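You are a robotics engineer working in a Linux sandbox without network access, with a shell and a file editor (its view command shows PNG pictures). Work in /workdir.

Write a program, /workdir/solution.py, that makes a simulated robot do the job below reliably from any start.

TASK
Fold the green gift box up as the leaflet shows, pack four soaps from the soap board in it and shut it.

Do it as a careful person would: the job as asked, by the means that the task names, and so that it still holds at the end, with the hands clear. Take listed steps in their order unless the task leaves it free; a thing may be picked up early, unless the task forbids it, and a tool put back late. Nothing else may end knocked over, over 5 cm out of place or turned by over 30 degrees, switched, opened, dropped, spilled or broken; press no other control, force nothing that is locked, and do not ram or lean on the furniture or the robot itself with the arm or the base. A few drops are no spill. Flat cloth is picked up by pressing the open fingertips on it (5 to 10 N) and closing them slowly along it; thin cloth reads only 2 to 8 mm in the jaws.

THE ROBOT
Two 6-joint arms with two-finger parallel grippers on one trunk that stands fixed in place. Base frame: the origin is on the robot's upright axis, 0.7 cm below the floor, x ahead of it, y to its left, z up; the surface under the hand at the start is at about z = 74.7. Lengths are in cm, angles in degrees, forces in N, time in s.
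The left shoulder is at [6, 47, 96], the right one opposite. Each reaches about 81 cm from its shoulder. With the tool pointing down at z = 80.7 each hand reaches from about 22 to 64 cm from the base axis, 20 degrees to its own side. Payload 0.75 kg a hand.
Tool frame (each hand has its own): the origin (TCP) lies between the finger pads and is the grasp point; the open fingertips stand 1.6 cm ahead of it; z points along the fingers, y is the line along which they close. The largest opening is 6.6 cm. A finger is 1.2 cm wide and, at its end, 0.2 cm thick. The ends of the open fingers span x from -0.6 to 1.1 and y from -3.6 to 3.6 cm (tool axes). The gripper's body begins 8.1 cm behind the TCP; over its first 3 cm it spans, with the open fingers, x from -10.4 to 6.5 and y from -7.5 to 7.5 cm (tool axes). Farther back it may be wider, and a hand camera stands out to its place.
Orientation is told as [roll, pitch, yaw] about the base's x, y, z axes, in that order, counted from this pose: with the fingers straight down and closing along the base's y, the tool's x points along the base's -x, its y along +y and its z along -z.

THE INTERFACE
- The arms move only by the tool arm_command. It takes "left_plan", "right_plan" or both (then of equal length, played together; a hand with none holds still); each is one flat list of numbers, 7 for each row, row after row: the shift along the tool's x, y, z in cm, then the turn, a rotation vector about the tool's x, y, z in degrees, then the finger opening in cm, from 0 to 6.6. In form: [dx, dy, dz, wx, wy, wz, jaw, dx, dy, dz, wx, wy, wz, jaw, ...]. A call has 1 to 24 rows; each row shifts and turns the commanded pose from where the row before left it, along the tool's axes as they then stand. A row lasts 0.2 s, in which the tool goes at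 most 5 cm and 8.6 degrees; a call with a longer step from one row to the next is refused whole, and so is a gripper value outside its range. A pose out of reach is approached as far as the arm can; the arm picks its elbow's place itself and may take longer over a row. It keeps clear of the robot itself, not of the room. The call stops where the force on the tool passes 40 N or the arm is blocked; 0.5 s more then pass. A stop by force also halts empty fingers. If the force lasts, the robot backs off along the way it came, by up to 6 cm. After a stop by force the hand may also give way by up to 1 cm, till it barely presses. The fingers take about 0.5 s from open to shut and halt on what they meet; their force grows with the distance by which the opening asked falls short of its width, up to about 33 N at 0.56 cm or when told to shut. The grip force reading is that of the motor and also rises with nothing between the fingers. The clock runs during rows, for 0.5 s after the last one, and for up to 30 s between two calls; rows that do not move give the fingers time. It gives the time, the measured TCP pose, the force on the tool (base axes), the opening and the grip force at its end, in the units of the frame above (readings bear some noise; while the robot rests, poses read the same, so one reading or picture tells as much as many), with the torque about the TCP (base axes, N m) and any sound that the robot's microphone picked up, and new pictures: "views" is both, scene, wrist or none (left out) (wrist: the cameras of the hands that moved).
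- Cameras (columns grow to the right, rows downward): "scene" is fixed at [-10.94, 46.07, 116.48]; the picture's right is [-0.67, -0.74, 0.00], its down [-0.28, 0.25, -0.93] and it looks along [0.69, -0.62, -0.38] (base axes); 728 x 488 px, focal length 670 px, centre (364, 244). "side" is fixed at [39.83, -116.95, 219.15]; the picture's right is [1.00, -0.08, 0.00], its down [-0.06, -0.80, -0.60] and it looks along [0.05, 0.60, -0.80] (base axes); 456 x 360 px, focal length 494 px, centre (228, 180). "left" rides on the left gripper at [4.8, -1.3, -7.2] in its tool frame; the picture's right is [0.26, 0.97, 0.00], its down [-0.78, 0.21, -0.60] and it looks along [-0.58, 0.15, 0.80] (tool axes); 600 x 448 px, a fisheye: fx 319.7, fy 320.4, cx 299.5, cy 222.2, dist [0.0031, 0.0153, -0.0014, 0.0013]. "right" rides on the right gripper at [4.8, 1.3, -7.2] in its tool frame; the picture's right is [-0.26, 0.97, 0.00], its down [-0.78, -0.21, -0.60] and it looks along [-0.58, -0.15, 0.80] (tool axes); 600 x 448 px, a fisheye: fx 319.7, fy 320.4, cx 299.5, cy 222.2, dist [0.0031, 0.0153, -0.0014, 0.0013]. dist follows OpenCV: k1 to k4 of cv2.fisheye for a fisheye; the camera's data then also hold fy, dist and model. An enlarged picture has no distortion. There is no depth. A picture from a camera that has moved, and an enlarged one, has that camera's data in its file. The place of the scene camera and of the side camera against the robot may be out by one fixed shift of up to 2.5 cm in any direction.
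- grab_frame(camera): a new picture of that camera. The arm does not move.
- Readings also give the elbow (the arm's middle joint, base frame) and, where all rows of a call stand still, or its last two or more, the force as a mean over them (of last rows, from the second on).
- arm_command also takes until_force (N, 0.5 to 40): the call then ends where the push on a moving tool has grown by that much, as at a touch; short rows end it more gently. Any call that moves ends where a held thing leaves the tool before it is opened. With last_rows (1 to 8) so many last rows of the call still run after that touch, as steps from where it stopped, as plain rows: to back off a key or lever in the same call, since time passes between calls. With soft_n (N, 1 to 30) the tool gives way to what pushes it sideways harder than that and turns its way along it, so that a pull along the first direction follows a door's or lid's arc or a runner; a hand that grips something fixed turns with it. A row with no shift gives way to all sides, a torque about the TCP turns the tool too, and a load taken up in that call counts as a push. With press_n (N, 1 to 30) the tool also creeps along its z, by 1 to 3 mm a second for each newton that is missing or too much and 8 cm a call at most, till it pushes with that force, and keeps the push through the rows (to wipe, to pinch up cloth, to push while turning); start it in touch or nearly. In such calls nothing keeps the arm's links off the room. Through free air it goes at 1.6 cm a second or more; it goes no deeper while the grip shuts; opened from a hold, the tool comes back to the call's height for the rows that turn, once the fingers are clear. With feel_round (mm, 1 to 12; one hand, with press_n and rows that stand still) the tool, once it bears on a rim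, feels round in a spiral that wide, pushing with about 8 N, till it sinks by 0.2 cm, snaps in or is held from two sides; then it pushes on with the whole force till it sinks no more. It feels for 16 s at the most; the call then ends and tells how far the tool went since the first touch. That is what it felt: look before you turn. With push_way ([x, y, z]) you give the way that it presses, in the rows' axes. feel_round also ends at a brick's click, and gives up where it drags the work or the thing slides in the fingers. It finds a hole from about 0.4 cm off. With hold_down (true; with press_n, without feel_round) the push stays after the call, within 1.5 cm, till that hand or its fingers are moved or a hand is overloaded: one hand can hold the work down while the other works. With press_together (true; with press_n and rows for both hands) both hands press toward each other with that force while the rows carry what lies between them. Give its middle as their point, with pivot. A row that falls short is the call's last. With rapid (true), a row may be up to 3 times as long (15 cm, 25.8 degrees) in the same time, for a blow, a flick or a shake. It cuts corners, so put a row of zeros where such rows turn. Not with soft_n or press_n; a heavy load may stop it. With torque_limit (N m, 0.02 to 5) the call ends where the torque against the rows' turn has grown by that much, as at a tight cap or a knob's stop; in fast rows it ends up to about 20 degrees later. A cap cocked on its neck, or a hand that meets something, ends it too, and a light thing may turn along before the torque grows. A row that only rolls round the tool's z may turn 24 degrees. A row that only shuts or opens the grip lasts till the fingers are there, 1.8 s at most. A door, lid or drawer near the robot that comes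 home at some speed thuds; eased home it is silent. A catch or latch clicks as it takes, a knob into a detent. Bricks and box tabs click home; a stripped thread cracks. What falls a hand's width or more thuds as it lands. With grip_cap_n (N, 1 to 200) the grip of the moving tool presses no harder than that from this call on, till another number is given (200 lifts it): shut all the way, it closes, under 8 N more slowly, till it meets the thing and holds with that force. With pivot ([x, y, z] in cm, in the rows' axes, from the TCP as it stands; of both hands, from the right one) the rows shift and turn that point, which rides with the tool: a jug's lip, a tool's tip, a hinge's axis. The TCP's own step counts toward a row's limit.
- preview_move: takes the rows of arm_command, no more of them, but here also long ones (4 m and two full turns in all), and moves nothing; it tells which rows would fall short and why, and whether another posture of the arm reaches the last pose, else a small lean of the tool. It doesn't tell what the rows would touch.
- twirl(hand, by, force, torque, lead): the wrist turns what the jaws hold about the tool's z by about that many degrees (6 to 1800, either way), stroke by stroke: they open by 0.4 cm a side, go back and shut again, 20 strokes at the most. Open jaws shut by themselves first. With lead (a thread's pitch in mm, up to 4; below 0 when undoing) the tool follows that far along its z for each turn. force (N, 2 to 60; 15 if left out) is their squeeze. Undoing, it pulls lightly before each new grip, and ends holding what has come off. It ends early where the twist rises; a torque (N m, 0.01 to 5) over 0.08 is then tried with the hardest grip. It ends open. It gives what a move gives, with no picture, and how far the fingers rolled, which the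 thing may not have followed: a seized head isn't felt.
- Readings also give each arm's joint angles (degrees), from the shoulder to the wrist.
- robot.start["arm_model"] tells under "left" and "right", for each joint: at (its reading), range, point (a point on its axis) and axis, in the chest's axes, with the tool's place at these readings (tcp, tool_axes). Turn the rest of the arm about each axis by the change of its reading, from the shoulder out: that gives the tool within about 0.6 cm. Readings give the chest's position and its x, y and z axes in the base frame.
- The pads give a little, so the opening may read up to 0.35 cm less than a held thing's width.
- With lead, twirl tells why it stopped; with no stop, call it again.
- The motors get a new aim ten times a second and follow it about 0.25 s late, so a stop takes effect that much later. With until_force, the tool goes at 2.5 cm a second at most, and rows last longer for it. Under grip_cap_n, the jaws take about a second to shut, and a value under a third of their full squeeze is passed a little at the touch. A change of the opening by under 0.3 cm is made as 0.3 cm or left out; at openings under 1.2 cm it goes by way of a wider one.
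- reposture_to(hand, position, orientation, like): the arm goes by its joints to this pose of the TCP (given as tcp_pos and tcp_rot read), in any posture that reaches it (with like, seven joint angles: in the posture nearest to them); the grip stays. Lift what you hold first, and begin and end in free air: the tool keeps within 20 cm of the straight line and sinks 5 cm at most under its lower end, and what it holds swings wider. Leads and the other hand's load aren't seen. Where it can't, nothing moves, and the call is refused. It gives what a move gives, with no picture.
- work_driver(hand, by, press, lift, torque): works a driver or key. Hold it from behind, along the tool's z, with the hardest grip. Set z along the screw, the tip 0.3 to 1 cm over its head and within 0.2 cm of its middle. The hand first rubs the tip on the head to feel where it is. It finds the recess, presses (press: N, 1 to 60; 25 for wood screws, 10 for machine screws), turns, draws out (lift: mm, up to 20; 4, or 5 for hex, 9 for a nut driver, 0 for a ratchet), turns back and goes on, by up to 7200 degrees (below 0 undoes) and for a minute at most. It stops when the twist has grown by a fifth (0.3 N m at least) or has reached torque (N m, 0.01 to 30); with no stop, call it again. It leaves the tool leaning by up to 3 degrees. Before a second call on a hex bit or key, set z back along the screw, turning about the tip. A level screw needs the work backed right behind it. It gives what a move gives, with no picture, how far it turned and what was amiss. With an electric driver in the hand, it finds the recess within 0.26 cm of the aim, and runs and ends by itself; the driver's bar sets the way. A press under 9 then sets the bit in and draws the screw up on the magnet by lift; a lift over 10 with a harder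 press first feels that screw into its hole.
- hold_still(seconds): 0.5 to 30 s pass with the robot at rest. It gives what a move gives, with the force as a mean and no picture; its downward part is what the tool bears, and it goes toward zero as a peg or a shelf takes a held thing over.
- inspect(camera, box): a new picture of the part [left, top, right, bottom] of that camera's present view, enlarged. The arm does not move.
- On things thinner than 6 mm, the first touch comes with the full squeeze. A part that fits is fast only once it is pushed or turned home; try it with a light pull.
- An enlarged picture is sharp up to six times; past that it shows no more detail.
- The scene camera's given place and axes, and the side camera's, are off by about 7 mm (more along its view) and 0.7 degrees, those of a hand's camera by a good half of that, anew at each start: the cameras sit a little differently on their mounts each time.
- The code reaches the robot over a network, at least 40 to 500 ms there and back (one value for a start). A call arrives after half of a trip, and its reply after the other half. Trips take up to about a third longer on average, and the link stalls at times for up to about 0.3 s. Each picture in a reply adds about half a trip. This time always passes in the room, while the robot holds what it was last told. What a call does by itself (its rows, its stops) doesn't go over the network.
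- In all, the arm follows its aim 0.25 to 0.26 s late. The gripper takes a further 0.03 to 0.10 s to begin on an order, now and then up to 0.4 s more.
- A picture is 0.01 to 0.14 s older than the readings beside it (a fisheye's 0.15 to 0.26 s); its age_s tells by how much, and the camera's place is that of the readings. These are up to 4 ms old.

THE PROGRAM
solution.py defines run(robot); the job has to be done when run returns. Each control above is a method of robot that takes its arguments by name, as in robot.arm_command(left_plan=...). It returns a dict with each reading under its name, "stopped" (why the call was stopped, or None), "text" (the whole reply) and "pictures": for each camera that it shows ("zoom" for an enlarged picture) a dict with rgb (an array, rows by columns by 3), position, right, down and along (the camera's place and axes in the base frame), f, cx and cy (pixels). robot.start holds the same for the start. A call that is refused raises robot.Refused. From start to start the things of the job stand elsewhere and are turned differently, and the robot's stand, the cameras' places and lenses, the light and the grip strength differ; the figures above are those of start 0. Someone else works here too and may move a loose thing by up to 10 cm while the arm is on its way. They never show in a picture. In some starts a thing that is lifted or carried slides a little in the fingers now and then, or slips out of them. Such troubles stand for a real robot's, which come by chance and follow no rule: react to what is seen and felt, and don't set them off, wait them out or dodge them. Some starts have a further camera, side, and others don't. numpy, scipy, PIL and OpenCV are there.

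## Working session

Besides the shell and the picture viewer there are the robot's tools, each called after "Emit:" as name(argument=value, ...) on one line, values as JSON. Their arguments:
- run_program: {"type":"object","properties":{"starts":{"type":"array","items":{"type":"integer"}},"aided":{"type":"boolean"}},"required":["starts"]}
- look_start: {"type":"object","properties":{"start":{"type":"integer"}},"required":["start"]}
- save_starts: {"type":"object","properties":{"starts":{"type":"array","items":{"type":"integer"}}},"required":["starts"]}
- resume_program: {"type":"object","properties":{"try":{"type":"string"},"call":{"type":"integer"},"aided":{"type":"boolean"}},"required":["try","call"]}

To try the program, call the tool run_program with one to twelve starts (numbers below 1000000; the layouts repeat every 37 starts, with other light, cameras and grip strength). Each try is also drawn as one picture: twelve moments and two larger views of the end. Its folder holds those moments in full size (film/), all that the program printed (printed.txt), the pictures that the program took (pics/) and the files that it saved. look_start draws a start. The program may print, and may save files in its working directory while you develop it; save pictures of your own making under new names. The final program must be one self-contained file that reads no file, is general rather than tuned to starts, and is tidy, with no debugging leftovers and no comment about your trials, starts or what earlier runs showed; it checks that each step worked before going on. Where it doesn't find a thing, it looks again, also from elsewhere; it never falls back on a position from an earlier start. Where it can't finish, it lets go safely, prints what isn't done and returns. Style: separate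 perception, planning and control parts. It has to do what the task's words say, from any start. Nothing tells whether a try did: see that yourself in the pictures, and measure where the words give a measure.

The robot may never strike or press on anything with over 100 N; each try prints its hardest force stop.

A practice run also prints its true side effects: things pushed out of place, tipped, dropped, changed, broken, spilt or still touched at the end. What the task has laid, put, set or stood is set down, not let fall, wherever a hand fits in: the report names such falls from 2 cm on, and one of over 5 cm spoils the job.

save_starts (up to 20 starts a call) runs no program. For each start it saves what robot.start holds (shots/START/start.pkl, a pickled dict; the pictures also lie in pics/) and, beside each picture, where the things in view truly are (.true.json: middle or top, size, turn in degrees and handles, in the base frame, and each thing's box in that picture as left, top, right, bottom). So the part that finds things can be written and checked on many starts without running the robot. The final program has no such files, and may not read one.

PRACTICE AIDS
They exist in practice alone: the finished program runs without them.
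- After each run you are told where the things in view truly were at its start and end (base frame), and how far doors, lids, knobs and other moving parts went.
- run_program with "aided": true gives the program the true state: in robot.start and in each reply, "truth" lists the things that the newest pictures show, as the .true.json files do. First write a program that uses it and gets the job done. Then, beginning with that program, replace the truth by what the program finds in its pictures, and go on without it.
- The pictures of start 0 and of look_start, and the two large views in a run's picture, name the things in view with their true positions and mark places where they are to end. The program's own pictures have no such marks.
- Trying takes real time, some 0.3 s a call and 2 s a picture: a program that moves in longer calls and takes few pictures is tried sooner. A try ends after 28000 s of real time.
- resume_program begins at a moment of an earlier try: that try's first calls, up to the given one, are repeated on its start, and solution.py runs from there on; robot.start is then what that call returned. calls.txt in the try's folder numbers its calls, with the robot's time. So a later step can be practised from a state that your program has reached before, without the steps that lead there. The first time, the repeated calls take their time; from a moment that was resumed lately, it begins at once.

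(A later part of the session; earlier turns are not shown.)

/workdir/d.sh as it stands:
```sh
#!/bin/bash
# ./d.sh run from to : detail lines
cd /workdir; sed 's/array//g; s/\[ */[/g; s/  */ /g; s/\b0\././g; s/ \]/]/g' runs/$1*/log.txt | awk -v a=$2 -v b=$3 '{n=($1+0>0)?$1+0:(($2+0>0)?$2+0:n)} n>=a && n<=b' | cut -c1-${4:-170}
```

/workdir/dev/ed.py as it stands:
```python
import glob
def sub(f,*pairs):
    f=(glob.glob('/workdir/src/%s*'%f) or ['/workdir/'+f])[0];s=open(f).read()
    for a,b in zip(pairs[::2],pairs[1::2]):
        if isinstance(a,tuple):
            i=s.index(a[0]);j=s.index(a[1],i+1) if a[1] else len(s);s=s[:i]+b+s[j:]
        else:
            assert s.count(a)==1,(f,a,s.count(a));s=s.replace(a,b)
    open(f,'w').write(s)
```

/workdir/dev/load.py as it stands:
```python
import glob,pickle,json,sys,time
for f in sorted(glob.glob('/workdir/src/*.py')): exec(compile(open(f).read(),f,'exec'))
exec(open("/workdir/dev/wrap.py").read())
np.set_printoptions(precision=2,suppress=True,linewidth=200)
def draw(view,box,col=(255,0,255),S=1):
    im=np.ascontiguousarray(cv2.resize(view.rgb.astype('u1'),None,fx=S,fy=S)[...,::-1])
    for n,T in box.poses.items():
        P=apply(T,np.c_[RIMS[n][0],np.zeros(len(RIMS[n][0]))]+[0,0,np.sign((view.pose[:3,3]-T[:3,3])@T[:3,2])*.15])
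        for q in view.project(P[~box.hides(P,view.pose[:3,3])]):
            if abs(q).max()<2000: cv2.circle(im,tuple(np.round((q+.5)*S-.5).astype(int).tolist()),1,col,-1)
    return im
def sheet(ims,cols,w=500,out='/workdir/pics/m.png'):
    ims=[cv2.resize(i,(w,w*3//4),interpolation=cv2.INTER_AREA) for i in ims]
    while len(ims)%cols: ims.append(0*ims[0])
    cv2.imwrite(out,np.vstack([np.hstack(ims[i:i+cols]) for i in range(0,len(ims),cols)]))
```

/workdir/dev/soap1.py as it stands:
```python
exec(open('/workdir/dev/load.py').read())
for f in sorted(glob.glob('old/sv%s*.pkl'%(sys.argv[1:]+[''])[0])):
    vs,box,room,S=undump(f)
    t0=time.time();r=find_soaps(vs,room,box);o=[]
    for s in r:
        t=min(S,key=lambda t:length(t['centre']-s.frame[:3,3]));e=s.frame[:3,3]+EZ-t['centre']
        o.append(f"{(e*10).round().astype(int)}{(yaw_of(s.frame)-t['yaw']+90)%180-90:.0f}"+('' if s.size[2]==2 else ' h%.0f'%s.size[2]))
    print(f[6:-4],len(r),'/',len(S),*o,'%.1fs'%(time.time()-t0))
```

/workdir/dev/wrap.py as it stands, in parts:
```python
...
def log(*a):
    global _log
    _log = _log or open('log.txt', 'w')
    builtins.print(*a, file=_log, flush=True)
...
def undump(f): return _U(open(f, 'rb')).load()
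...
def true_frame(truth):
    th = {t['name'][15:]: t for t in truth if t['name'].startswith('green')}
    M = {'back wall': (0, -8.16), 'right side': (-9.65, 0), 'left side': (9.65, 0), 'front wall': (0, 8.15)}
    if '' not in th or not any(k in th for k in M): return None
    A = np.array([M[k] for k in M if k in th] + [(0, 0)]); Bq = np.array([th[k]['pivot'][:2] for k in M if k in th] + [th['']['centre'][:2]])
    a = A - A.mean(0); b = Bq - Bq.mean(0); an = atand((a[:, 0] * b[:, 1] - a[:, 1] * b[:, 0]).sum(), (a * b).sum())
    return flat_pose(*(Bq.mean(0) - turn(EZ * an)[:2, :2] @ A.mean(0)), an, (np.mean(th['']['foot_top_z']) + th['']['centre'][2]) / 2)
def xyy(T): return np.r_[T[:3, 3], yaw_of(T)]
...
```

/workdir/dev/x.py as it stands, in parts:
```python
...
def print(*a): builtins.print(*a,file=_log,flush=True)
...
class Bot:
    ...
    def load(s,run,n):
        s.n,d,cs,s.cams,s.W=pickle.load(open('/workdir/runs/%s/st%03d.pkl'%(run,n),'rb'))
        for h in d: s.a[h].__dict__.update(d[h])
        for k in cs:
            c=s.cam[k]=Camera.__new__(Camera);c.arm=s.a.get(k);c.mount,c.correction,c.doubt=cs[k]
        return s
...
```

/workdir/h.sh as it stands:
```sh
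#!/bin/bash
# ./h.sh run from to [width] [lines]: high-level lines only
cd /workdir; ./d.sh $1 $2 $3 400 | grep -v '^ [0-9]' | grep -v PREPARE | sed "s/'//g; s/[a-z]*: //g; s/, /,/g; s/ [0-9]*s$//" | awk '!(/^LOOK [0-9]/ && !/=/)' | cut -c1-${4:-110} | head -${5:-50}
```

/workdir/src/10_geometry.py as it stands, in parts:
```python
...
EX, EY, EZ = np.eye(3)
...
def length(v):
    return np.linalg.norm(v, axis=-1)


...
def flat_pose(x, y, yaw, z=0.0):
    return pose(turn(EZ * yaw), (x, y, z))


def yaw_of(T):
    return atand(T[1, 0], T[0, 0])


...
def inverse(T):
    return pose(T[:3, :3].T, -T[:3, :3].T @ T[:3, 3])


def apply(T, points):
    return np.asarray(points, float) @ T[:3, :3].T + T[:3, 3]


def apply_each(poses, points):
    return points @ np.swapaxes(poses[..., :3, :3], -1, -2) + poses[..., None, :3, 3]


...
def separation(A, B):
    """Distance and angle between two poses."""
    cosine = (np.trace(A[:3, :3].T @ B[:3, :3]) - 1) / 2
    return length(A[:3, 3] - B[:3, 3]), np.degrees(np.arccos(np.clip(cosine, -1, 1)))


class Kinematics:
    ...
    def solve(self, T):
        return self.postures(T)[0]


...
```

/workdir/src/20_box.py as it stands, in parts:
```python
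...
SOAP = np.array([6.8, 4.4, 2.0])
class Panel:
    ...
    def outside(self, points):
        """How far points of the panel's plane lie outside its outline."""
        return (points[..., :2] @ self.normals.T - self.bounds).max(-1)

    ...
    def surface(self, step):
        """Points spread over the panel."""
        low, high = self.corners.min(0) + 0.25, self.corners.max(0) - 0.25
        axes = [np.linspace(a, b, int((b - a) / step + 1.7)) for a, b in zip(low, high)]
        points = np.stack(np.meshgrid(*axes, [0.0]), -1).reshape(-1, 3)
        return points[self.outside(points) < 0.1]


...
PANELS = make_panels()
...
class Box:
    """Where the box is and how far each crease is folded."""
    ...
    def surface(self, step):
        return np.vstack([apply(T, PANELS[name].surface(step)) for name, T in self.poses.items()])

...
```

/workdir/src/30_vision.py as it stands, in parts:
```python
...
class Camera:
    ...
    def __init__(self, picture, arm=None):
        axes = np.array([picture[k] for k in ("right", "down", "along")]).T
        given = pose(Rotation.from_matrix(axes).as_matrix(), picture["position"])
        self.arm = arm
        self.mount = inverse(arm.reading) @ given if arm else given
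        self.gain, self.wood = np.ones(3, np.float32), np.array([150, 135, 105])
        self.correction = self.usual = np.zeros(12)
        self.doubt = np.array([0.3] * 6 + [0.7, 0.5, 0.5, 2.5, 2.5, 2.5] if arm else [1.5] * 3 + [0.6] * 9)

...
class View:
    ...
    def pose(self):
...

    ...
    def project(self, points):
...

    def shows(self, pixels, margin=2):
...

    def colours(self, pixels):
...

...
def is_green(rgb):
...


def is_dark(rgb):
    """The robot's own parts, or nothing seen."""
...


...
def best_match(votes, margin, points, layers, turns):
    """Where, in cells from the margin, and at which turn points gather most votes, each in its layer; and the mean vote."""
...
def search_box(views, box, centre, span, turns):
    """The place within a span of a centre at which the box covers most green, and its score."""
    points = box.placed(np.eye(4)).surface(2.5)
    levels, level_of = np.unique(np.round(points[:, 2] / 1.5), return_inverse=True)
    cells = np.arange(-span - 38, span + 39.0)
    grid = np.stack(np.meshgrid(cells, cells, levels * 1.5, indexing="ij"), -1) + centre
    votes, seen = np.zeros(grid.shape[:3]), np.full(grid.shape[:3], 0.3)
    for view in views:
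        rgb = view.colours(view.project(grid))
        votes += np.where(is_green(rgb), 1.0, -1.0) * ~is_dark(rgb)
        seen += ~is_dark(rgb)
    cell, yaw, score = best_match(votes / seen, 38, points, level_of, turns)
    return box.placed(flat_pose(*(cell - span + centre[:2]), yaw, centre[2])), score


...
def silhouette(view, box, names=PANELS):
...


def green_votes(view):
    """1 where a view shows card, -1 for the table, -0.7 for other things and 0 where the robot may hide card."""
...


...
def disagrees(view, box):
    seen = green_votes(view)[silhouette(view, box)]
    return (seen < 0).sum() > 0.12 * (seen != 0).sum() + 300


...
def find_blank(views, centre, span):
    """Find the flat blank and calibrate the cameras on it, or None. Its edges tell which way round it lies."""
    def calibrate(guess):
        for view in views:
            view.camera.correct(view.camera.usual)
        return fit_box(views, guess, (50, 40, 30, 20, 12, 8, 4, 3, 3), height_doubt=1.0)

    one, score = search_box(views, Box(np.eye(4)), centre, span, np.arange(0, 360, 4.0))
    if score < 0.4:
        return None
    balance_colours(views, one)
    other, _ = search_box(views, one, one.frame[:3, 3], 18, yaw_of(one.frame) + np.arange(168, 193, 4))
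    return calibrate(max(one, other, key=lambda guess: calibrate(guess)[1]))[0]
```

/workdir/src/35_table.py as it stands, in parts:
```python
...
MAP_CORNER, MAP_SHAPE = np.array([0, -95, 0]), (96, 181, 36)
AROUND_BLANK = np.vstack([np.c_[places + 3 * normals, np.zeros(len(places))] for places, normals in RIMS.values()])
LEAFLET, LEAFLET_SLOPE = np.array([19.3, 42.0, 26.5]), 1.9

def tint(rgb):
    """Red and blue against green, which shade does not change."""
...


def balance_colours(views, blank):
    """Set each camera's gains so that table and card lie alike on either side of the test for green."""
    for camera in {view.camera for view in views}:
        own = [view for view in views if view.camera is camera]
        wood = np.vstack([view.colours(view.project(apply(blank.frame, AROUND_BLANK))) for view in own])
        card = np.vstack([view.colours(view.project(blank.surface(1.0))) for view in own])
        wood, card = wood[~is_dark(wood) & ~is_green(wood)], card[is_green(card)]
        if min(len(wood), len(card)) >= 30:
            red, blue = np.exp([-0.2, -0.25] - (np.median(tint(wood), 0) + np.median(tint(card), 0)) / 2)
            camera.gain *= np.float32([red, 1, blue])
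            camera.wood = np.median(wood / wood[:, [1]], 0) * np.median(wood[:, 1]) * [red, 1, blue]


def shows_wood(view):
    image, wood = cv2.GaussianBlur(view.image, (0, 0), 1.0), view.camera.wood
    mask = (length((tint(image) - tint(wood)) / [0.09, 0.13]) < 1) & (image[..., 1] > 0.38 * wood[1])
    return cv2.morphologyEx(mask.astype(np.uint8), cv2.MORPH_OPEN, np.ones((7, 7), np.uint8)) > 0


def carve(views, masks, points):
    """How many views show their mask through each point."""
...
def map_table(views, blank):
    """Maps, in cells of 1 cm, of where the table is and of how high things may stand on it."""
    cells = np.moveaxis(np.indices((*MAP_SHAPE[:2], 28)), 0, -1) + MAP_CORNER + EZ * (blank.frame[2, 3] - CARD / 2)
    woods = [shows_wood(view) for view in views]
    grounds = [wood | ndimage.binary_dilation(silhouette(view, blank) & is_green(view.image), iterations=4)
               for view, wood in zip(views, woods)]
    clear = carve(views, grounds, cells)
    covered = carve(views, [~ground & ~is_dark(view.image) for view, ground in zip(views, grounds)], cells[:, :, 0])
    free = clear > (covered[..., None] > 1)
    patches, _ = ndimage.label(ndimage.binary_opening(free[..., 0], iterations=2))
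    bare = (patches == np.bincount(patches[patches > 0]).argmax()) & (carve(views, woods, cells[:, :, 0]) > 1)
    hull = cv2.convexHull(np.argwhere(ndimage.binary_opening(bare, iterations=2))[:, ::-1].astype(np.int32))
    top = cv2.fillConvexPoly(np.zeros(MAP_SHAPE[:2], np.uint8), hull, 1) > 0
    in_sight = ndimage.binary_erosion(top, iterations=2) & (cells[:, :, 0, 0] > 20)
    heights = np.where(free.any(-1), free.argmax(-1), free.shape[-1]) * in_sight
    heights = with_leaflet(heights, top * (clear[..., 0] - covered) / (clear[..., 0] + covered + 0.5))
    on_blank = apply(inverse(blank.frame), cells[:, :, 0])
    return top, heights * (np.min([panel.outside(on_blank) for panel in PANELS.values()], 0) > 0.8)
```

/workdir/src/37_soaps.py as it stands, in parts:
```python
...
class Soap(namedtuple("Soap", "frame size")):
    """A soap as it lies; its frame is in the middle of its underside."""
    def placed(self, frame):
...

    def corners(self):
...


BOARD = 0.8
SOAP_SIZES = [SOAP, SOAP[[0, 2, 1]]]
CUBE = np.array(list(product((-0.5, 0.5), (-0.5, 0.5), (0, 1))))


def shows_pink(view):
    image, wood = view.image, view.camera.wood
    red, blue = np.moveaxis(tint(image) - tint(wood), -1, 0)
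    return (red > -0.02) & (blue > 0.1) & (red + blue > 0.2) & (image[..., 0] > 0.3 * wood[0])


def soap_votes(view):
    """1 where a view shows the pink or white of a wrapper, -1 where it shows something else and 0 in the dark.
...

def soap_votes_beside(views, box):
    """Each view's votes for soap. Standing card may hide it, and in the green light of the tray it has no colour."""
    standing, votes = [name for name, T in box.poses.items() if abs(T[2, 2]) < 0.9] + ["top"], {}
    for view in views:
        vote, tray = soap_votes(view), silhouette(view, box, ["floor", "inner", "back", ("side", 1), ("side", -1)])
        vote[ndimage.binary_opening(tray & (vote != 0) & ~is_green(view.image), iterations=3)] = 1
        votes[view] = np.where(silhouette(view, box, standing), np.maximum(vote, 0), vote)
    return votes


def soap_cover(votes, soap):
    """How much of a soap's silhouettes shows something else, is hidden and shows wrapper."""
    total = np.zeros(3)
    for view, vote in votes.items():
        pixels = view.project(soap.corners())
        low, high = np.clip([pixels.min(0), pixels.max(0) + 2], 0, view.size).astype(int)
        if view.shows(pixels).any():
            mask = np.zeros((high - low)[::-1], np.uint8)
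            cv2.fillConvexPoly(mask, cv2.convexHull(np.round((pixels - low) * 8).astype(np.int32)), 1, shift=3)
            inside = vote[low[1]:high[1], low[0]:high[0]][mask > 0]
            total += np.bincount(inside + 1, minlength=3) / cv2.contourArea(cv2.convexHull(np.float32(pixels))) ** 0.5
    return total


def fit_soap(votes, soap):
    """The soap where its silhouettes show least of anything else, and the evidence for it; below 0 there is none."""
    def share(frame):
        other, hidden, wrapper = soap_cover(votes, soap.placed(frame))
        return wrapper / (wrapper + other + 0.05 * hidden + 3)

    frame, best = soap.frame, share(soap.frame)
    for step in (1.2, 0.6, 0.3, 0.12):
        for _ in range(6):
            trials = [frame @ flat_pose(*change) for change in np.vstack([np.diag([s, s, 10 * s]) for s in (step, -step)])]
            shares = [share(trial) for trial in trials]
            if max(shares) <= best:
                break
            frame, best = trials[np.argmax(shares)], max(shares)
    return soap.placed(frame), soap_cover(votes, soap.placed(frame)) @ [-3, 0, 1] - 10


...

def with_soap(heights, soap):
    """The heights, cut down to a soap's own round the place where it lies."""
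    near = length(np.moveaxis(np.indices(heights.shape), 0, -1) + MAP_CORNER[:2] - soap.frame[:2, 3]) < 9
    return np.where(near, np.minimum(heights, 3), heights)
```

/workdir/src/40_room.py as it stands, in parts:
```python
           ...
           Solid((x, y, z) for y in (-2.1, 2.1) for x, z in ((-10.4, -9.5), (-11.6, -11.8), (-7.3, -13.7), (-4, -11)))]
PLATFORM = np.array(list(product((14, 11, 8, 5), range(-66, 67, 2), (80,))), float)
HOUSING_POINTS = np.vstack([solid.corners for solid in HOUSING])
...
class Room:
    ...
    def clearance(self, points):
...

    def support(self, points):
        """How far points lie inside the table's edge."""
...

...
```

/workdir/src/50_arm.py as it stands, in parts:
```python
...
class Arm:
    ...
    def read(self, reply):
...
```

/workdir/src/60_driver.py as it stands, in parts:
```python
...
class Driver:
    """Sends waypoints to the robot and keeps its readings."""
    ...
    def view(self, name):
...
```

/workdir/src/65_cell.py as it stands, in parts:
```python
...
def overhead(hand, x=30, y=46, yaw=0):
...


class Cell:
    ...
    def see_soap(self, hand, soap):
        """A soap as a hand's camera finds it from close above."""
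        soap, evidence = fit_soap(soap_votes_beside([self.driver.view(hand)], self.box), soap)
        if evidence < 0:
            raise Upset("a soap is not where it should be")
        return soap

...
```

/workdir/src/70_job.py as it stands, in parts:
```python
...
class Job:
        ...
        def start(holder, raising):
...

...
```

View /workdir/pics/m.png

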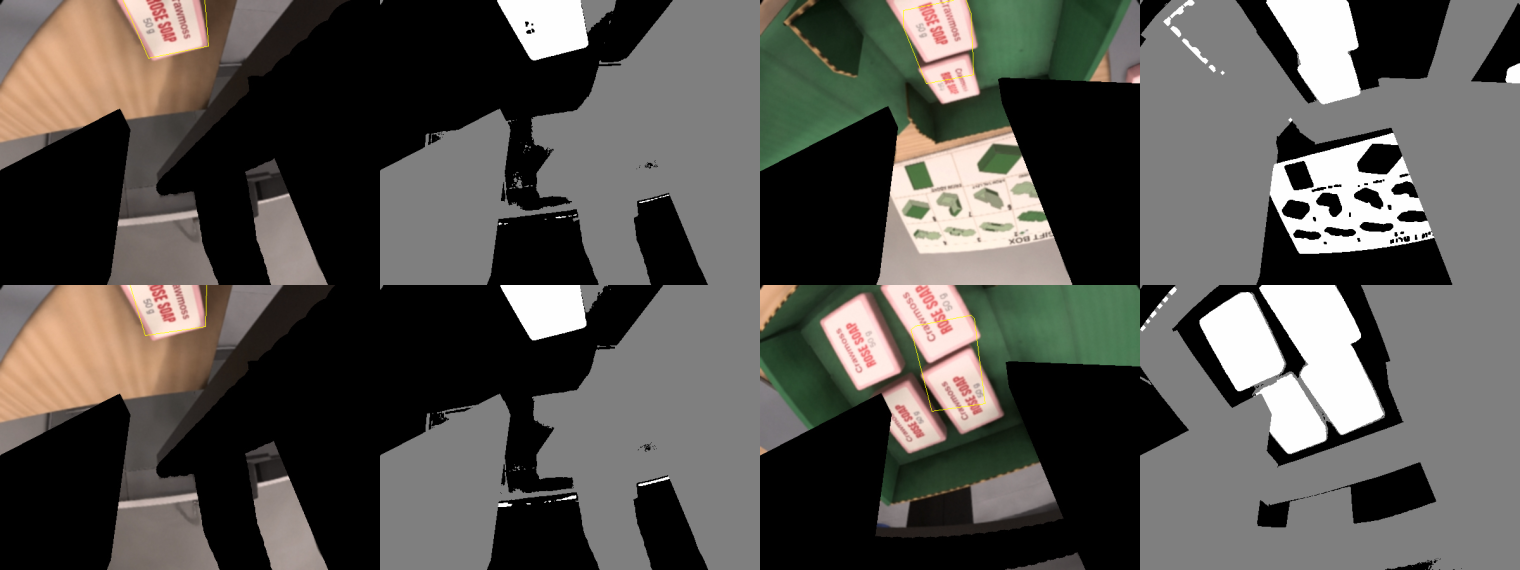

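```bash
cd /workdir && python3 - <<'E'
import sys; sys.path.insert(0,'dev')
from ed import sub
sub('37',('BOARD = 0.8','def shows_pink'),'''CUBE = np.array(list(product((-0.5, 0.5), (-0.5, 0.5), (0, 1))))
TOP_FACE = np.array(list(product(np.linspace(-0.42, 0.42, 9), np.linspace(-0.42, 0.42, 9), (1,))))
TOP_NORMALS = np.repeat([EX, -EX, EY, -EY], 7, 0)
TOP_RIM = EZ + TOP_NORMALS / 2 + np.cross(EZ, TOP_NORMALS) * np.tile(np.linspace(-0.42, 0.42, 7), 4)[:, None]
SOAP_POSTURES = [(SOAP, 0.5), (SOAP, 2.3), (SOAP[[0, 2, 1]], 0.3)]


''',('def soap_votes_beside','def with_soap'),'''def soap_votes_beside(views, box):
    """Each view's votes for soap, without those for the standing card, which may hide it."""
    standing = [name for name, T in box.poses.items() if abs(T[2, 2]) < 0.9] + ["top"]
    return {view: np.maximum(soap_votes(view), silhouette(view, box, standing) - 1) for view in views}


def rim_contrast(views, frames, size, bands):
    """How much brighter the views are inside the rim of a soap's top than outside it, for each of its frames."""
    offsets = np.multiply.outer(np.outer([-1, 1], bands), TOP_NORMALS)
    points = apply_each(frames, (TOP_RIM * size + offsets).reshape(-1, 3)).reshape(len(frames), 2, -1, 3)
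    inner, outer = np.moveaxis([view.colours(view.project(points))[..., 2] for view in views], 2, 0)
    return (np.clip(np.log((inner + 1) / (outer + 1)), -0.1, 0.4) * (np.minimum(inner, outer) > 0)).mean(2).sum(0)


def fit_soap(votes, soap):
    """The soap where the rim of its top stands out best, and how well; 0 if the top shows no wrapper.

    Its height stays as it is unless there are several views.
    """
    views = [view for view in votes if view.shows(view.project(soap.corners())).any()] or list(votes)
    changes = np.array(list(product((0, -1, 1), repeat=4))) * [1, 1, 15, 0.7 * (len(views) > 1)]
    for step in np.repeat([0.6, 0.3, 0.15, 0.07], 2):
        frames = soap.frame @ [flat_pose(*change) for change in step * changes]
        contrasts = rim_contrast(views, frames, soap.size, np.linspace(0.1, 0.4 + step, 3))
        soap = soap.placed(frames[contrasts.argmax()])
    top = apply(soap.frame, TOP_FACE * soap.size)
    wrapper, other = (carve(views, [votes[view] == kind for view in views], top).mean() for kind in (1, -1))
    return soap, contrasts.max() * (wrapper > 0.3 + 1.5 * other and contrasts.max() > 0.12 * (wrapper + other))


def find_soaps(views, room, box):
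    """All soaps that the views show on the board, on the table or on the card. Pink tells them from other white things."""
    votes = soap_votes_beside(views, box)
    grid = np.moveaxis(np.indices((170, 280, 1)), 0, -1)[:, :, 0] / 2 + [8, -75, room.table + 2.3]
    wrapper, other = (carve(views, [vote == kind for vote in votes.values()], grid) for kind in (1, -1))
    pink = carve(views, map(shows_pink, views), grid)
    likely = (wrapper >= 1) & (wrapper >= 2 * other) & (room.support(grid) > 0) & (room.clearance(grid + 10 * EZ) > 1)
    inside = np.array(list(product(range(-6, 7, 2), range(-3, 4, 2), (0,))))
    around = np.array([*product(range(-6, 7, 2), (-6, 6), (0,)), *product((-8, 8), range(-4, 5, 2), (0,))])
    field, soaps = np.stack([np.where(likely, 1.0, -1.0), np.where(likely, -1.0, 1.0)], -1), []
    for _ in range(8):
        cell, yaw, score = best_match(field, 12, np.vstack([inside, around]), [0] * len(inside) + [1] * len(around), range(0, 180, 10))
        if score < 0.25:
            break
        place = grid[tuple(cell + 12)]
        near = length(grid - place) < 3.5
        field[near, 0] = -3
        fits = [fit_soap(votes, Soap(flat_pose(*place[:2], yaw, room.table + level), size)) for size, level in SOAP_POSTURES]
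        soap, evidence = max(fits, key=lambda fit: fit[1])
        fresh = all(separation(soap.frame, known.frame)[0] > 1.8 for known in soaps)
        if evidence > 0 and fresh and pink[near].sum() > 0.03 * wrapper[near].sum():
            soaps.append(soap)
    return soaps


''')
sub('65','if evidence < 0:','if evidence <= 0:')
sub('dev/soap1.py',"sorted(glob.glob('old/sv%s*.pkl'%(sys.argv[1:]+[''])[0]))","sys.argv[1:]","f[6:-4]","f.replace('runs/','').replace('start','').replace('old/sv','')[:-4]")
E
cat > dev/soap6.py <<'E'
exec(open('/workdir/dev/load.py').read())
for run in sys.argv[1:]:
    c,F,_=undump(run+'/cell.pkl');W=c.box.frame@inverse(F);o=[]
    for f in sorted(glob.glob(run+'/soaps*.pkl'))[:18:2]:
        V,box,(s,),T=undump(f);t=min(T,key=lambda t:length(apply(W,t['centre'])-s.frame[:3,3]));p=apply(W,t['centre'])-EZ
        r,ev=fit_soap(soap_votes_beside(V,box),Soap(flat_pose(p[0]+.5,p[1]-.4,t['yaw']+8,p[2]),SOAP))
        o.append(f"{((r.frame[:2,3]-p[:2])*10).round().astype(int)}{(yaw_of(r.frame)-t['yaw']+90)%180-90:.0f}:{ev*100:.0f}")
    print(run[-2:],*o)
E
(timeout 280 python3 dev/soap1.py old/sv06*.pkl old/sv073_1044.pkl runs/075_start0/sv1059.pkl runs/075_start0/sv1180.pkl runs/075_start1/sv0972.pkl runs/075_start[47]/sv1*.pkl;  timeout 200 python3 dev/soap6.py runs/075_start[0457]) | sed 's/  */ /g; s/\[ /[/g'
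```

```text
063_25 5 / 4 [-1 -1 -2]-1 [0 0 -2]-0 [-1 0 -1]-1 [-1 -1 -2]-0 [311 51 -4]56 h4 4.4s
064_0 4 / 4 [1 0 -2]0 [1 0 -1]1 [0 0 -1]0 [2 0 -2]1 4.2s
064_12 4 / 4 [-1 0 -2]1 [-1 1 0]0 [-1 0 -1]1 [-1 1 -1]2 2.4s
064_15 4 / 4 [-2 -1 0]1 [-2 -2 -1]1 [-2 -2 -1]0 [-3 -1 -1]1 3.8s
064_17 4 / 4 [0 0 -1]-1 [1 0 0]-1 [1 0 -1]-1 [1 -1 0]-1 2.3s
064_26 4 / 4 [0 0 -1]-0 [0 0 -1]-1 [1 0 -1]0 [0 0 -1]-0 4.1s
064_28 4 / 4 [1 -1 -2]-0 [0 0 -1]0 [0 1 -1]-0 [0 0 -1]1 4.1s
064_32 4 / 4 [0 0 -1]-1 [0 0 -1]-0 [-1 0 -1]-1 [0 0 -1]-0 3.8s
064_33 4 / 4 [0 0 0]-1 [-1 0 0]-0 [-2 0 0]0 [-1 0 0]-0 3.7s
064_4 4 / 4 [0 0 -1]-1 [0 0 -1]-0 [0 0 -1]-1 [0 0 0]-0 3.8s
065_12 4 / 4 [-2 0 -2]1 [-2 0 -1]-0 [-5 1 0]-1 [-2 1 -1]2 2.3s
073_1044 4 / 4 [0 -2 -2]-0 [-2 -2 -2]-0 [-1 2 -3]-0 [-1 0 -3]2 3.0s
075_0/sv1059 4 / 4 [1 -1 0]2 [2 0 -1]-0 [2 -1 0]1 [0 0 -1]-1 5.3s
075_0/sv1180 3 / 4 [1 0 0]1 [1 0 0]2 [1 0 -2]-1 5.1s
075_1/sv0972 4 / 4 [-1 1 0]-1 [0 1 -1]-0 [-1 1 -1]-1 [0 2 0]-0 5.3s
075_4/sv1187 4 / 4 [0 1 -5]-1 [0 1 -2]0 [1 2 -4]-1 [0 0 -2]1 5.6s
075_7/sv1039 4 / 4 [0 0 -1]-0 [2 2 -1]-0 [1 0 -1]-1 [-1 1 -1]-0 5.0s
075_7/sv1114 4 / 4 [1 0 -1]1 [0 0 0]-1 [0 0 -1]-1 [1 1 -1]-1 5.0s
075_7/sv1174 4 / 4 [0 0 -1]-1 [1 0 -2]0 [1 0 -2]-1 [0 0 -2]-0 5.1s
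t0 [1 0]1:39 [1 -1]1:40 [2 0]0:39 [2 -2]0:24 [2 0]0:38 [1 -1]0:38 [3 0]1:38 [3 -3]1:23 [0 0]-1:38
t4 [2 0]0:38 [3 1]-1:40 [0 0]0:39 [3 2]0:40 [2 0]0:39 [2 1]0:40 [2 0]0:40 [1 0]0:39
t5 [-2 0]0:37 [-1 -2]-1:40 [-1 0]0:27 [-3 -2]-1:23 [0 -5]-1:25 [-2 1]0:36 [-2 -2]-1:33 [-1 2]0:36 [-1 1]-1:38
t7 [-1 -2]0:29 [0 0]-1:40 [-1 -1]-1:27 [0 0]0:40 [1 0]-1:24 [0 2]-1:39 [0 -2]0:27 [1 1]1:28 [1 1]0:40
```

```bash
cd /workdir && cat > dev/surv2.py <<'E'
# rebuild the first survey of a run from its pictures
exec(open('/workdir/dev/load.py').read())
run=glob.glob('runs/%s'%sys.argv[1])[0];n=run.split('start')[1]
class R: start=pickle.load(open(f'shots/{n}/start.pkl','rb'))
D=Driver(R);V=[];nf=len(D.cameras)-2
for f in sorted(glob.glob(run+'/pics/*.json'),key=lambda f:int(f.split('/')[-1].split('_')[0])):
    if 'true' in f or '/000_' in f: continue
    if len(V)==30+2*nf: break
    name=f.split('_')[-1][:-5];p=json.load(open(f));p['rgb']=cv2.imread(f[:-4]+'png')[...,::-1];c=D.cameras[name]
    for h,a in D.arms.items(): a.joints=a.kin.solve(overhead(h).pose)
    if c.arm: c.arm.joints=c.arm.kin.solve(pose(Rotation.from_matrix(np.array([p[a] for a in ('right','down','along')]).T).as_matrix(),p['position'])@inverse(c.mount))
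    R.grab_frame=lambda camera:{'pictures':{name:p}};V.append(D.view(name))
b=find_blank(V[:10+nf],(45,0,74.5),45);print(xyy(b.frame));b=find_blank(V,b.frame[:3,3],12);print(xyy(b.frame))
bad=[v for v in V if disagrees(v,b)];print(len(bad),[c.gain for c in D.cameras.values()])
sheet([x for v in bad[:2] for x in (draw(v,b),np.repeat(((green_votes(v)+1)*127).astype('u1')[...,None],3,2))],4,330,'/tmp/s%s.png'%n)
E
timeout 250 python3 dev/surv2.py 075_start2; timeout 250 python3 dev/surv2.py 075_start3; python3 -c "
import cv2,numpy as np
cv2.imwrite('pics/m.png',np.vstack([cv2.imread('/tmp/s%d.png'%n) for n in (2,3)]))"
```

```text
[ 47.72 -24.97  74.99 -18.77]
[ 32.2  -10.51  74.46 -14.09]
[ 32.02 -10.31  74.56 -13.6 ]
1 [array([0.87, 1.  , 1.02], dtype=float32), array([0.84, 1.  , 0.96], dtype=float32), array([0.85, 1.  , 0.94], dtype=float32), array([0.96, 1.  , 0.99], dtype=float32)]Traceback (most recent call last):
  File "/workdir/dev/surv2.py", line 13, in <module>
    b=find_blank(V[:10+nf],(45,0,74.5),45);print(xyy(b.frame));b=find_blank(V,b.frame[:3,3],12);print(xyy(b.frame))
                                                                                                          ^^^^^^^
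AttributeError: 'NoneType' object has no attribute 'frame'
[ WARN:0@0.008] global loadsave.cpp:275 findDecoder imread_('/tmp/s2.png'): can't open/read file: check file path/integrity
Traceback (most recent call last):
  File "<string>", line 3, in <module>
    cv2.imwrite('pics/m.png',np.vstack([cv2.imread('/tmp/s%d.png'%n) for n in (2,3)]))
                             ~~~~~~~~~^^^^^^^^^^^^^^^^^^^^^^^^^^^^^^^^^^^^^^^^^^^^^^^
ValueError: all the input arrays must have same number of dimensions, but the array at index 0 has 2 dimension(s) and the array at index 1 has 3 dimension(s)
```

View /workdir/pics/m.png

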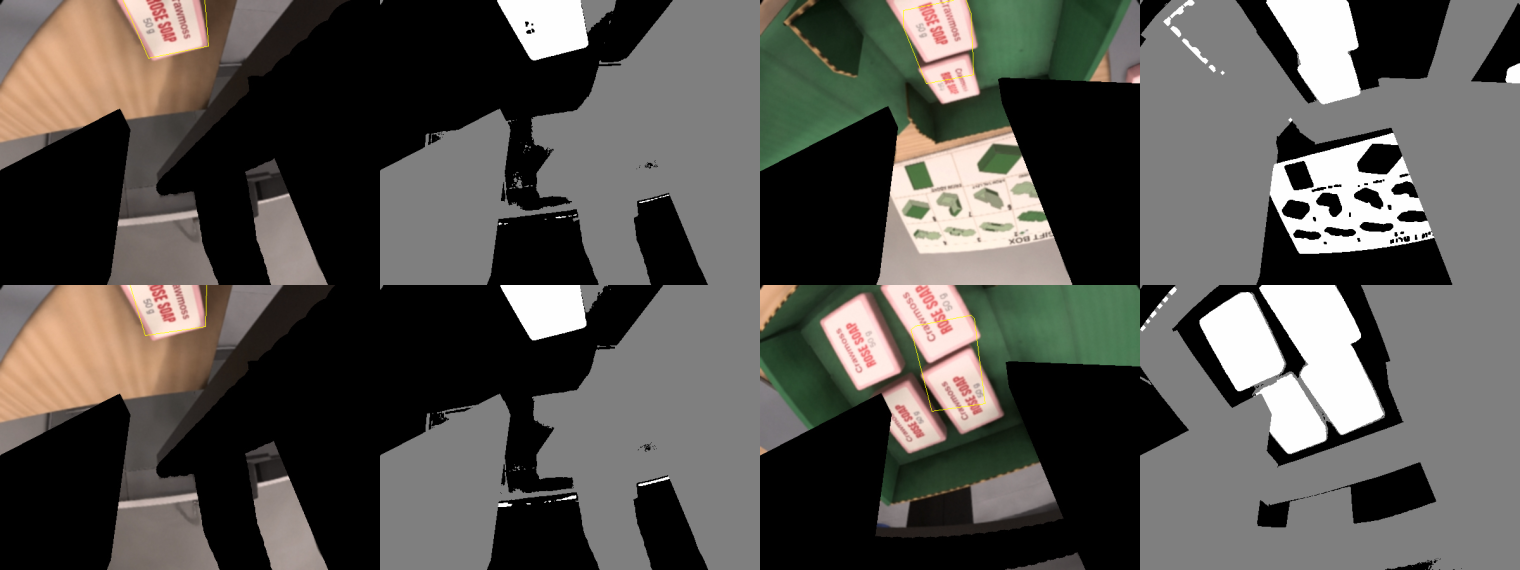

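```bash
cd /workdir && python3 - <<'E'
import sys; sys.path.insert(0,'dev')
from ed import sub
sub('dev/surv2.py',"b=find_blank(V,b.frame[:3,3],12);","b=find_blank(V,b.frame[:3,3],12) or b;")
E
timeout 250 python3 dev/surv2.py 075_start2; python3 -c "
import cv2,numpy as np
cv2.imwrite('pics/m.png',np.vstack([cv2.imread('/tmp/s%d.png'%n) for n in (2,3)]))"
```

```text
[ 47.72 -24.97  74.99 -18.77]
[ 47.72 -24.97  74.99 -18.77]
13 [array([1.02, 1.  , 0.96], dtype=float32), array([0.96, 1.  , 0.97], dtype=float32), array([1., 1., 1.], dtype=float32), array([0.93, 1.  , 0.97], dtype=float32)]
```

View /workdir/pics/m.png

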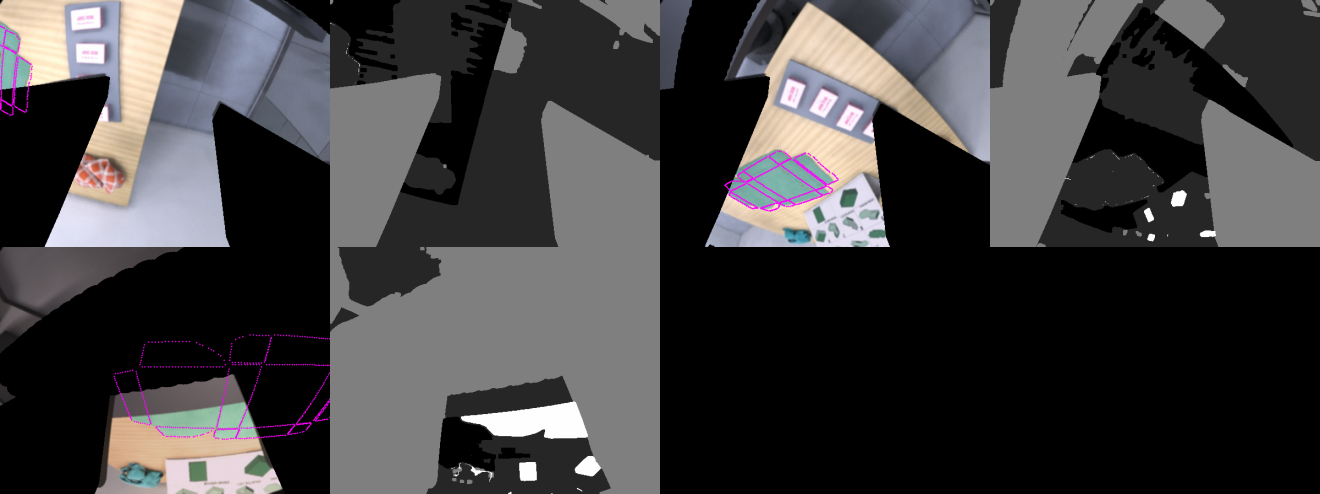

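```bash
cd /workdir && ls shots | wc -l; cat > dev/col1.py <<'E'
exec(open('/workdir/dev/load.py').read())
rows=[]
for d in glob.glob('shots/*'):
    class R: start=pickle.load(open(d+'/start.pkl','rb'))
    D=Driver(R);T={}
    for f in glob.glob(d+'/pics/*true.json'):
        j=json.load(open(f))
        for t in (j if isinstance(j,list) else j['things']): T[t['name']]=t
    F=true_frame(list(T.values()))
    if F is None: continue
    b=Box(F);R.grab_frame=lambda camera:R.start
    for n in D.cameras:
        v=D.view(n);w=v.colours(v.project(apply(F,AROUND_BLANK)));c=v.colours(v.project(b.surface(1.)))
        w,c=w[w.max(1)>60],c[c.max(1)>45]
        if min(len(w),len(c))<60: continue
        w,c=np.median(w,0),np.median(c,0);r,bl=np.exp([-.2,-.25]-(tint(w)+tint(c))/2);g=c*[r,1,bl]
        rows.append((d[6:]+n[:2],w.round().astype(int),c.round().astype(int),round(float((c[1]-c[0])/(c[1]+c[0]+30)),2),round(float((c[1]-c[2])/(c[1]+c[2])),2),round((g[1]-g[0])/(g[1]+g[0]+30),2),round((g[1]-g[2])/(g[1]+g[2]),2),round(r,2),round(bl,2)))
print(len(rows))
for k in (3,4,5,6):
    for r in sorted(rows,key=lambda r:r[k])[:3]: print(k,*r)
for r in sorted(rows,key=lambda r:r[2][1])[:3]: print('dark',*r)
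print(np.percentile([r[3:] for r in rows],[0,5,50,95,100],axis=0))
E
timeout 500 python3 dev/col1.py
```

```text
40
156
3 20ri [108 135 102] [106 133 100] 0.1 0.14 0.09 0.13 1.02 1.03
3 35si [ 93 125 101] [ 91 123 100] 0.13 0.11 0.09 0.13 1.1 0.96
3 27sc [104 135 106] [ 99 133 103] 0.13 0.13 0.1 0.13 1.07 1.0
4 2le [119 170 161] [118 168 159] 0.16 0.03 0.09 0.13 1.16 0.82
4 25ri [ 78 121 101] [ 75 117 104] 0.19 0.06 0.09 0.11 1.26 0.9
4 38sc [ 93 127 112] [ 90 124 110] 0.14 0.06 0.09 0.12 1.12 0.88
5 39ri [105 162 127] [ 99 153 124] 0.19 0.1 0.09 0.12 1.25 0.97
5 39si [ 89 142 106] [ 86 138 106] 0.21 0.13 0.09 0.12 1.3 1.03
5 23sc [ 97 157 118] [ 96 154 117] 0.21 0.14 0.09 0.13 1.31 1.03
6 30le [ 84 124  87] [ 72 109  89] 0.18 0.1 0.1 0.09 1.22 1.02
6 25si [ 91 133  92] [ 83 129  98] 0.19 0.14 0.11 0.1 1.22 1.07
6 25ri [ 78 121 101] [ 75 117 104] 0.19 0.06 0.09 0.11 1.26 0.9
dark 34si [ 75 105  75] [ 73 103  73] 0.15 0.17 0.09 0.13 1.14 1.08
dark 36si [ 81 113  90] [ 74 104  83] 0.14 0.11 0.09 0.13 1.13 0.97
dark 26ri [ 77 112  89] [ 74 109  86] 0.16 0.12 0.09 0.13 1.19 0.98
[[0.1  0.03 0.09 0.09 0.96 0.82]
 [0.14 0.08 0.09 0.12 1.11 0.91]
 [0.19 0.13 0.1  0.13 1.26 1.  ]
 [0.25 0.18 0.1  0.13 1.42 1.12]
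 [0.3  0.21 0.23 0.13 1.67 1.18]]
```

```bash
cd /workdir && python3 - <<'E'
import sys; sys.path.insert(0,'dev')
from ed import sub
sub('35',('AROUND_BLANK =','LEAFLET, '),'',('def balance_colours','def shows_wood'),'''def off_blank(points):
    """How far points in the box's frame lie outside the flat blank."""
    return np.min([panel.outside(points) for panel in PANELS.values()], 0)


def balance_colours(views, blank):
    """Set each camera's gains so that table and card lie alike on either side of the test for green."""
    def samples(camera, points):
        rgb = np.vstack([view.colours(view.project(apply(blank.frame, points))) for view in views if view.camera is camera])
        return rgb[~is_dark(rgb)]

    grid = np.array(list(product(range(-20, 21), range(-39, 25), (0,))))
    for camera in {view.camera for view in views}:
        wood, card = samples(camera, grid[np.abs(off_blank(grid) - 3) < 1]), samples(camera, grid[off_blank(grid) < -1])
        divide = np.median(tint(card)[:, 0]) + 0.3 if len(card) else np.inf
        wood = wood[tint(wood)[:, 0] > divide]
        if min(len(wood), len(card)) >= 30:
            red, blue = np.exp([-0.2, -0.25] - (np.median(tint(wood), 0) + np.median(tint(card), 0)) / 2)
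            camera.gain *= np.float32([red, 1, blue])
            camera.wood = np.median(wood / wood[:, [1]], 0) * np.median(wood[:, 1]) * [red, 1, blue]


''',('    on_blank = apply',''),'''    return top, heights * (off_blank(apply(inverse(blank.frame), cells[:, :, 0])) > 0.8)


''')
sub('30','np.where(is_green(rgb), 1.0, -1.0)','np.where(is_green(rgb), 1.0, -0.3)','(seen < 0).sum() > 0.12','(seen == -1).sum() > 0.08',
'''    one, score = search_box(views, Box(np.eye(4)), centre, span, np.arange(0, 360, 4.0))
    if score < 0.4:
        return None
    balance_colours(views, one)
''','''    for _ in range(2):
        one, score = search_box(views, Box(np.eye(4)), centre, span, np.arange(0, 360, 4.0))
        balance_colours(views, one)
    if score < 0.5:
        return None
''')
sub('40','(14, 11, 8, 5)','(15, 12, 9, 6)')
sub('37','TOP_RIM = EZ +','TOP_RIM = 0.95 * EZ +')
sub('dev/col1.py','rows=[]','rows=[];G=np.array(list(product(range(-20, 21), range(-39, 25), (0,))));AROUND_BLANK=G[abs(off_blank(G)-3)<1]','(3,4,5,6)','(5,6)',"for r in sorted(rows,key=lambda r:r[2][1])[:3]: print('dark',*r)\n","")
E
timeout 200 python3 dev/col1.py;  timeout 150 python3 dev/surv2.py 075_start2 2>&1 | grep -v '^ \|Trace'; ./h.sh 075_start4 284 460 130 | cut -c1-120
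```

```text
128
5 38sc [102 136 116] [ 90 124 110] 0.14 0.06 0.1 0.12 1.1 0.9
5 7sc [113 139  97] [103 156 107] 0.18 0.18 0.14 0.13 1.11 1.12
5 38ri [254 254 204] [160 228 178] 0.16 0.12 0.17 0.13 0.98 0.98
6 30sc [158 144  84] [ 83 131  99] 0.2 0.14 0.21 0.06 0.98 1.16
6 21sc [194 174 106] [ 89 147 112] 0.22 0.13 0.22 0.07 0.99 1.14
6 21si [223 182 110] [ 99 150 112] 0.18 0.14 0.22 0.07 0.91 1.15
[[0.1  0.06 0.1  0.06 0.8  0.88]
 [0.14 0.08 0.18 0.08 0.87 0.92]
 [0.19 0.13 0.21 0.12 0.97 1.01]
 [0.24 0.18 0.23 0.15 1.06 1.15]
 [0.28 0.21 0.25 0.17 1.13 1.24]]
[ 47.71 -24.93  74.84 -18.71]
[ 47.74 -25.09  74.89 -18.78]
0 [array([1.02, 1.  , 0.96], dtype=float32), array([0.96, 1.  , 0.97], dtype=float32), array([0.93, 1.  , 0.86], dtype=float32), array([0.93, 1.  , 0.98], dtype=float32)]
ValueError: need at least one array to concatenate
LOOK 284 [40.3 -20.8 -2.7] [.1 .1 -.3] s-=102(90) e--=0(-19) e+-=0(-12)
SLIDE [40.3 -20.8 74.8 -2.7] [37.3 -20.8 74.8 -2.7]
BEGIN 284 right drag_wall {(side,1),0,1,0}
LOOK 289 [40.3 -20.8 -2.7] [.1 .1 -.2] e--=0(-19) e+-=0(-12)
LOOK 297 [37.3 -21. -2.6] [.1 .1 -.] e--=0(-19) e+-=0(-12)
BEGIN 297 left pin {(-5,17,0),12,15,100,0}
LOOK 303 [37.3 -21. -2.6] [. .1 -.] e--=0(-19) e+-=0(-12)
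BEGIN 305 right swing_ear {(ear,1,1),-1,0}
LOOK 309 [37.4 -21. -2.6] [.1 .1 -.] e--=0(-19) e+-=0(-12)
LOOK 322 [37.2 -21. -3.3] [.1 .1 -.] e--=0(-19) e+-=0(-12) e++=79(86)
BEGIN 322 left pin {(-5,17,0),12,15,100,0}
LOOK 327 [37.2 -21. -3.3] [.1 .1 -.] e--=0(-19) e+-=0(-12)
BEGIN 329 right swing_ear {(ear,1,1),-1,0}
LOOK 333 [37.2 -21. -3.3] [.1 .1 -.] e--=0(-19) e+-=0(-12)
LOOK 345 [36.9 -21. -3.9] [.1 .1 -.3] e--=0(-19) e+-=0(-12) e++=79(87)
BEGIN 345 left pin {(-5,17,0),12,15,100,0}
LOOK 350 [36.9 -21. -3.9] [.1 .1 -.3] e--=0(-19) e+-=0(-12)
BEGIN 352 right swing_ear {(ear,1,1),-1,0}
LOOK 356 [36.9 -20.9 -3.8] [.1 .1 -.3] e--=0(-19) e+-=0(-12)
LOOK 368 [36.7 -21. -4.2] [.1 .1 -.2] e--=0(-19) e+-=0(-12) e++=86(88)
BEGIN 368 left pin {(5,17,0),12,32,100,0}
LOOK 373 [36.7 -21. -4.2] [.1 .1 -.2] e--=0(-19) e+-=0(-12)
BEGIN 375 right swing_ear {(ear,-1,1),-1,-15}
LOOK 379 [36.7 -20.9 -4.2] [.1 .1 -.2] e--=0(-19) e+-=0(-12)
384 !! [stopped in row 7 (right hand)the held thing left the tool; the commanded pose is now the measured one]
LOOK 393 [35.4 -22. -10.3] [.1 . -.2] e--=0(-19) e-+=90(94) e+-=0(-12)
BEGIN 393 left pin {(-5,17,0),12,15,100,180}
LOOK 399 [35.3 -22. -10.3] [.1 .1 -.2] e--=0(-19) e+-=0(-12)
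BEGIN 401 right swing_ear {(ear,1,-1),1,0}
LOOK 405 [35.4 -21.9 -10.4] [.2 .1 -.3] e--=0(-19) e+-=0(-12)
LOOK 417 [35.3 -21.8 -10.3] [. . -.2] e--=0(-19) e+-=85(87)
BEGIN 417 left pin {(5,17,0),12,32,130,90}
LOOK 422 [35.2 -21.8 -10.2] [. . -.2] e--=0(-19)
BEGIN 424 right swing_ear {(ear,-1,-1),1,0}
LOOK 428 [35.3 -21.8 -10.4] [.1 .1 -.3] e--=0(-19)
429 !! [stopped in row 7 (right hand)the force on the tool passed its limit at 48 N (the readings are from after the sto
RECOVER 429 <run_path>.Uthe arm was stopped
LOOK 457 [36. -21.5 -7.] [. . .] e--=87(-19)
BEGIN 457 right lift {inner,72,1,0,0}
```

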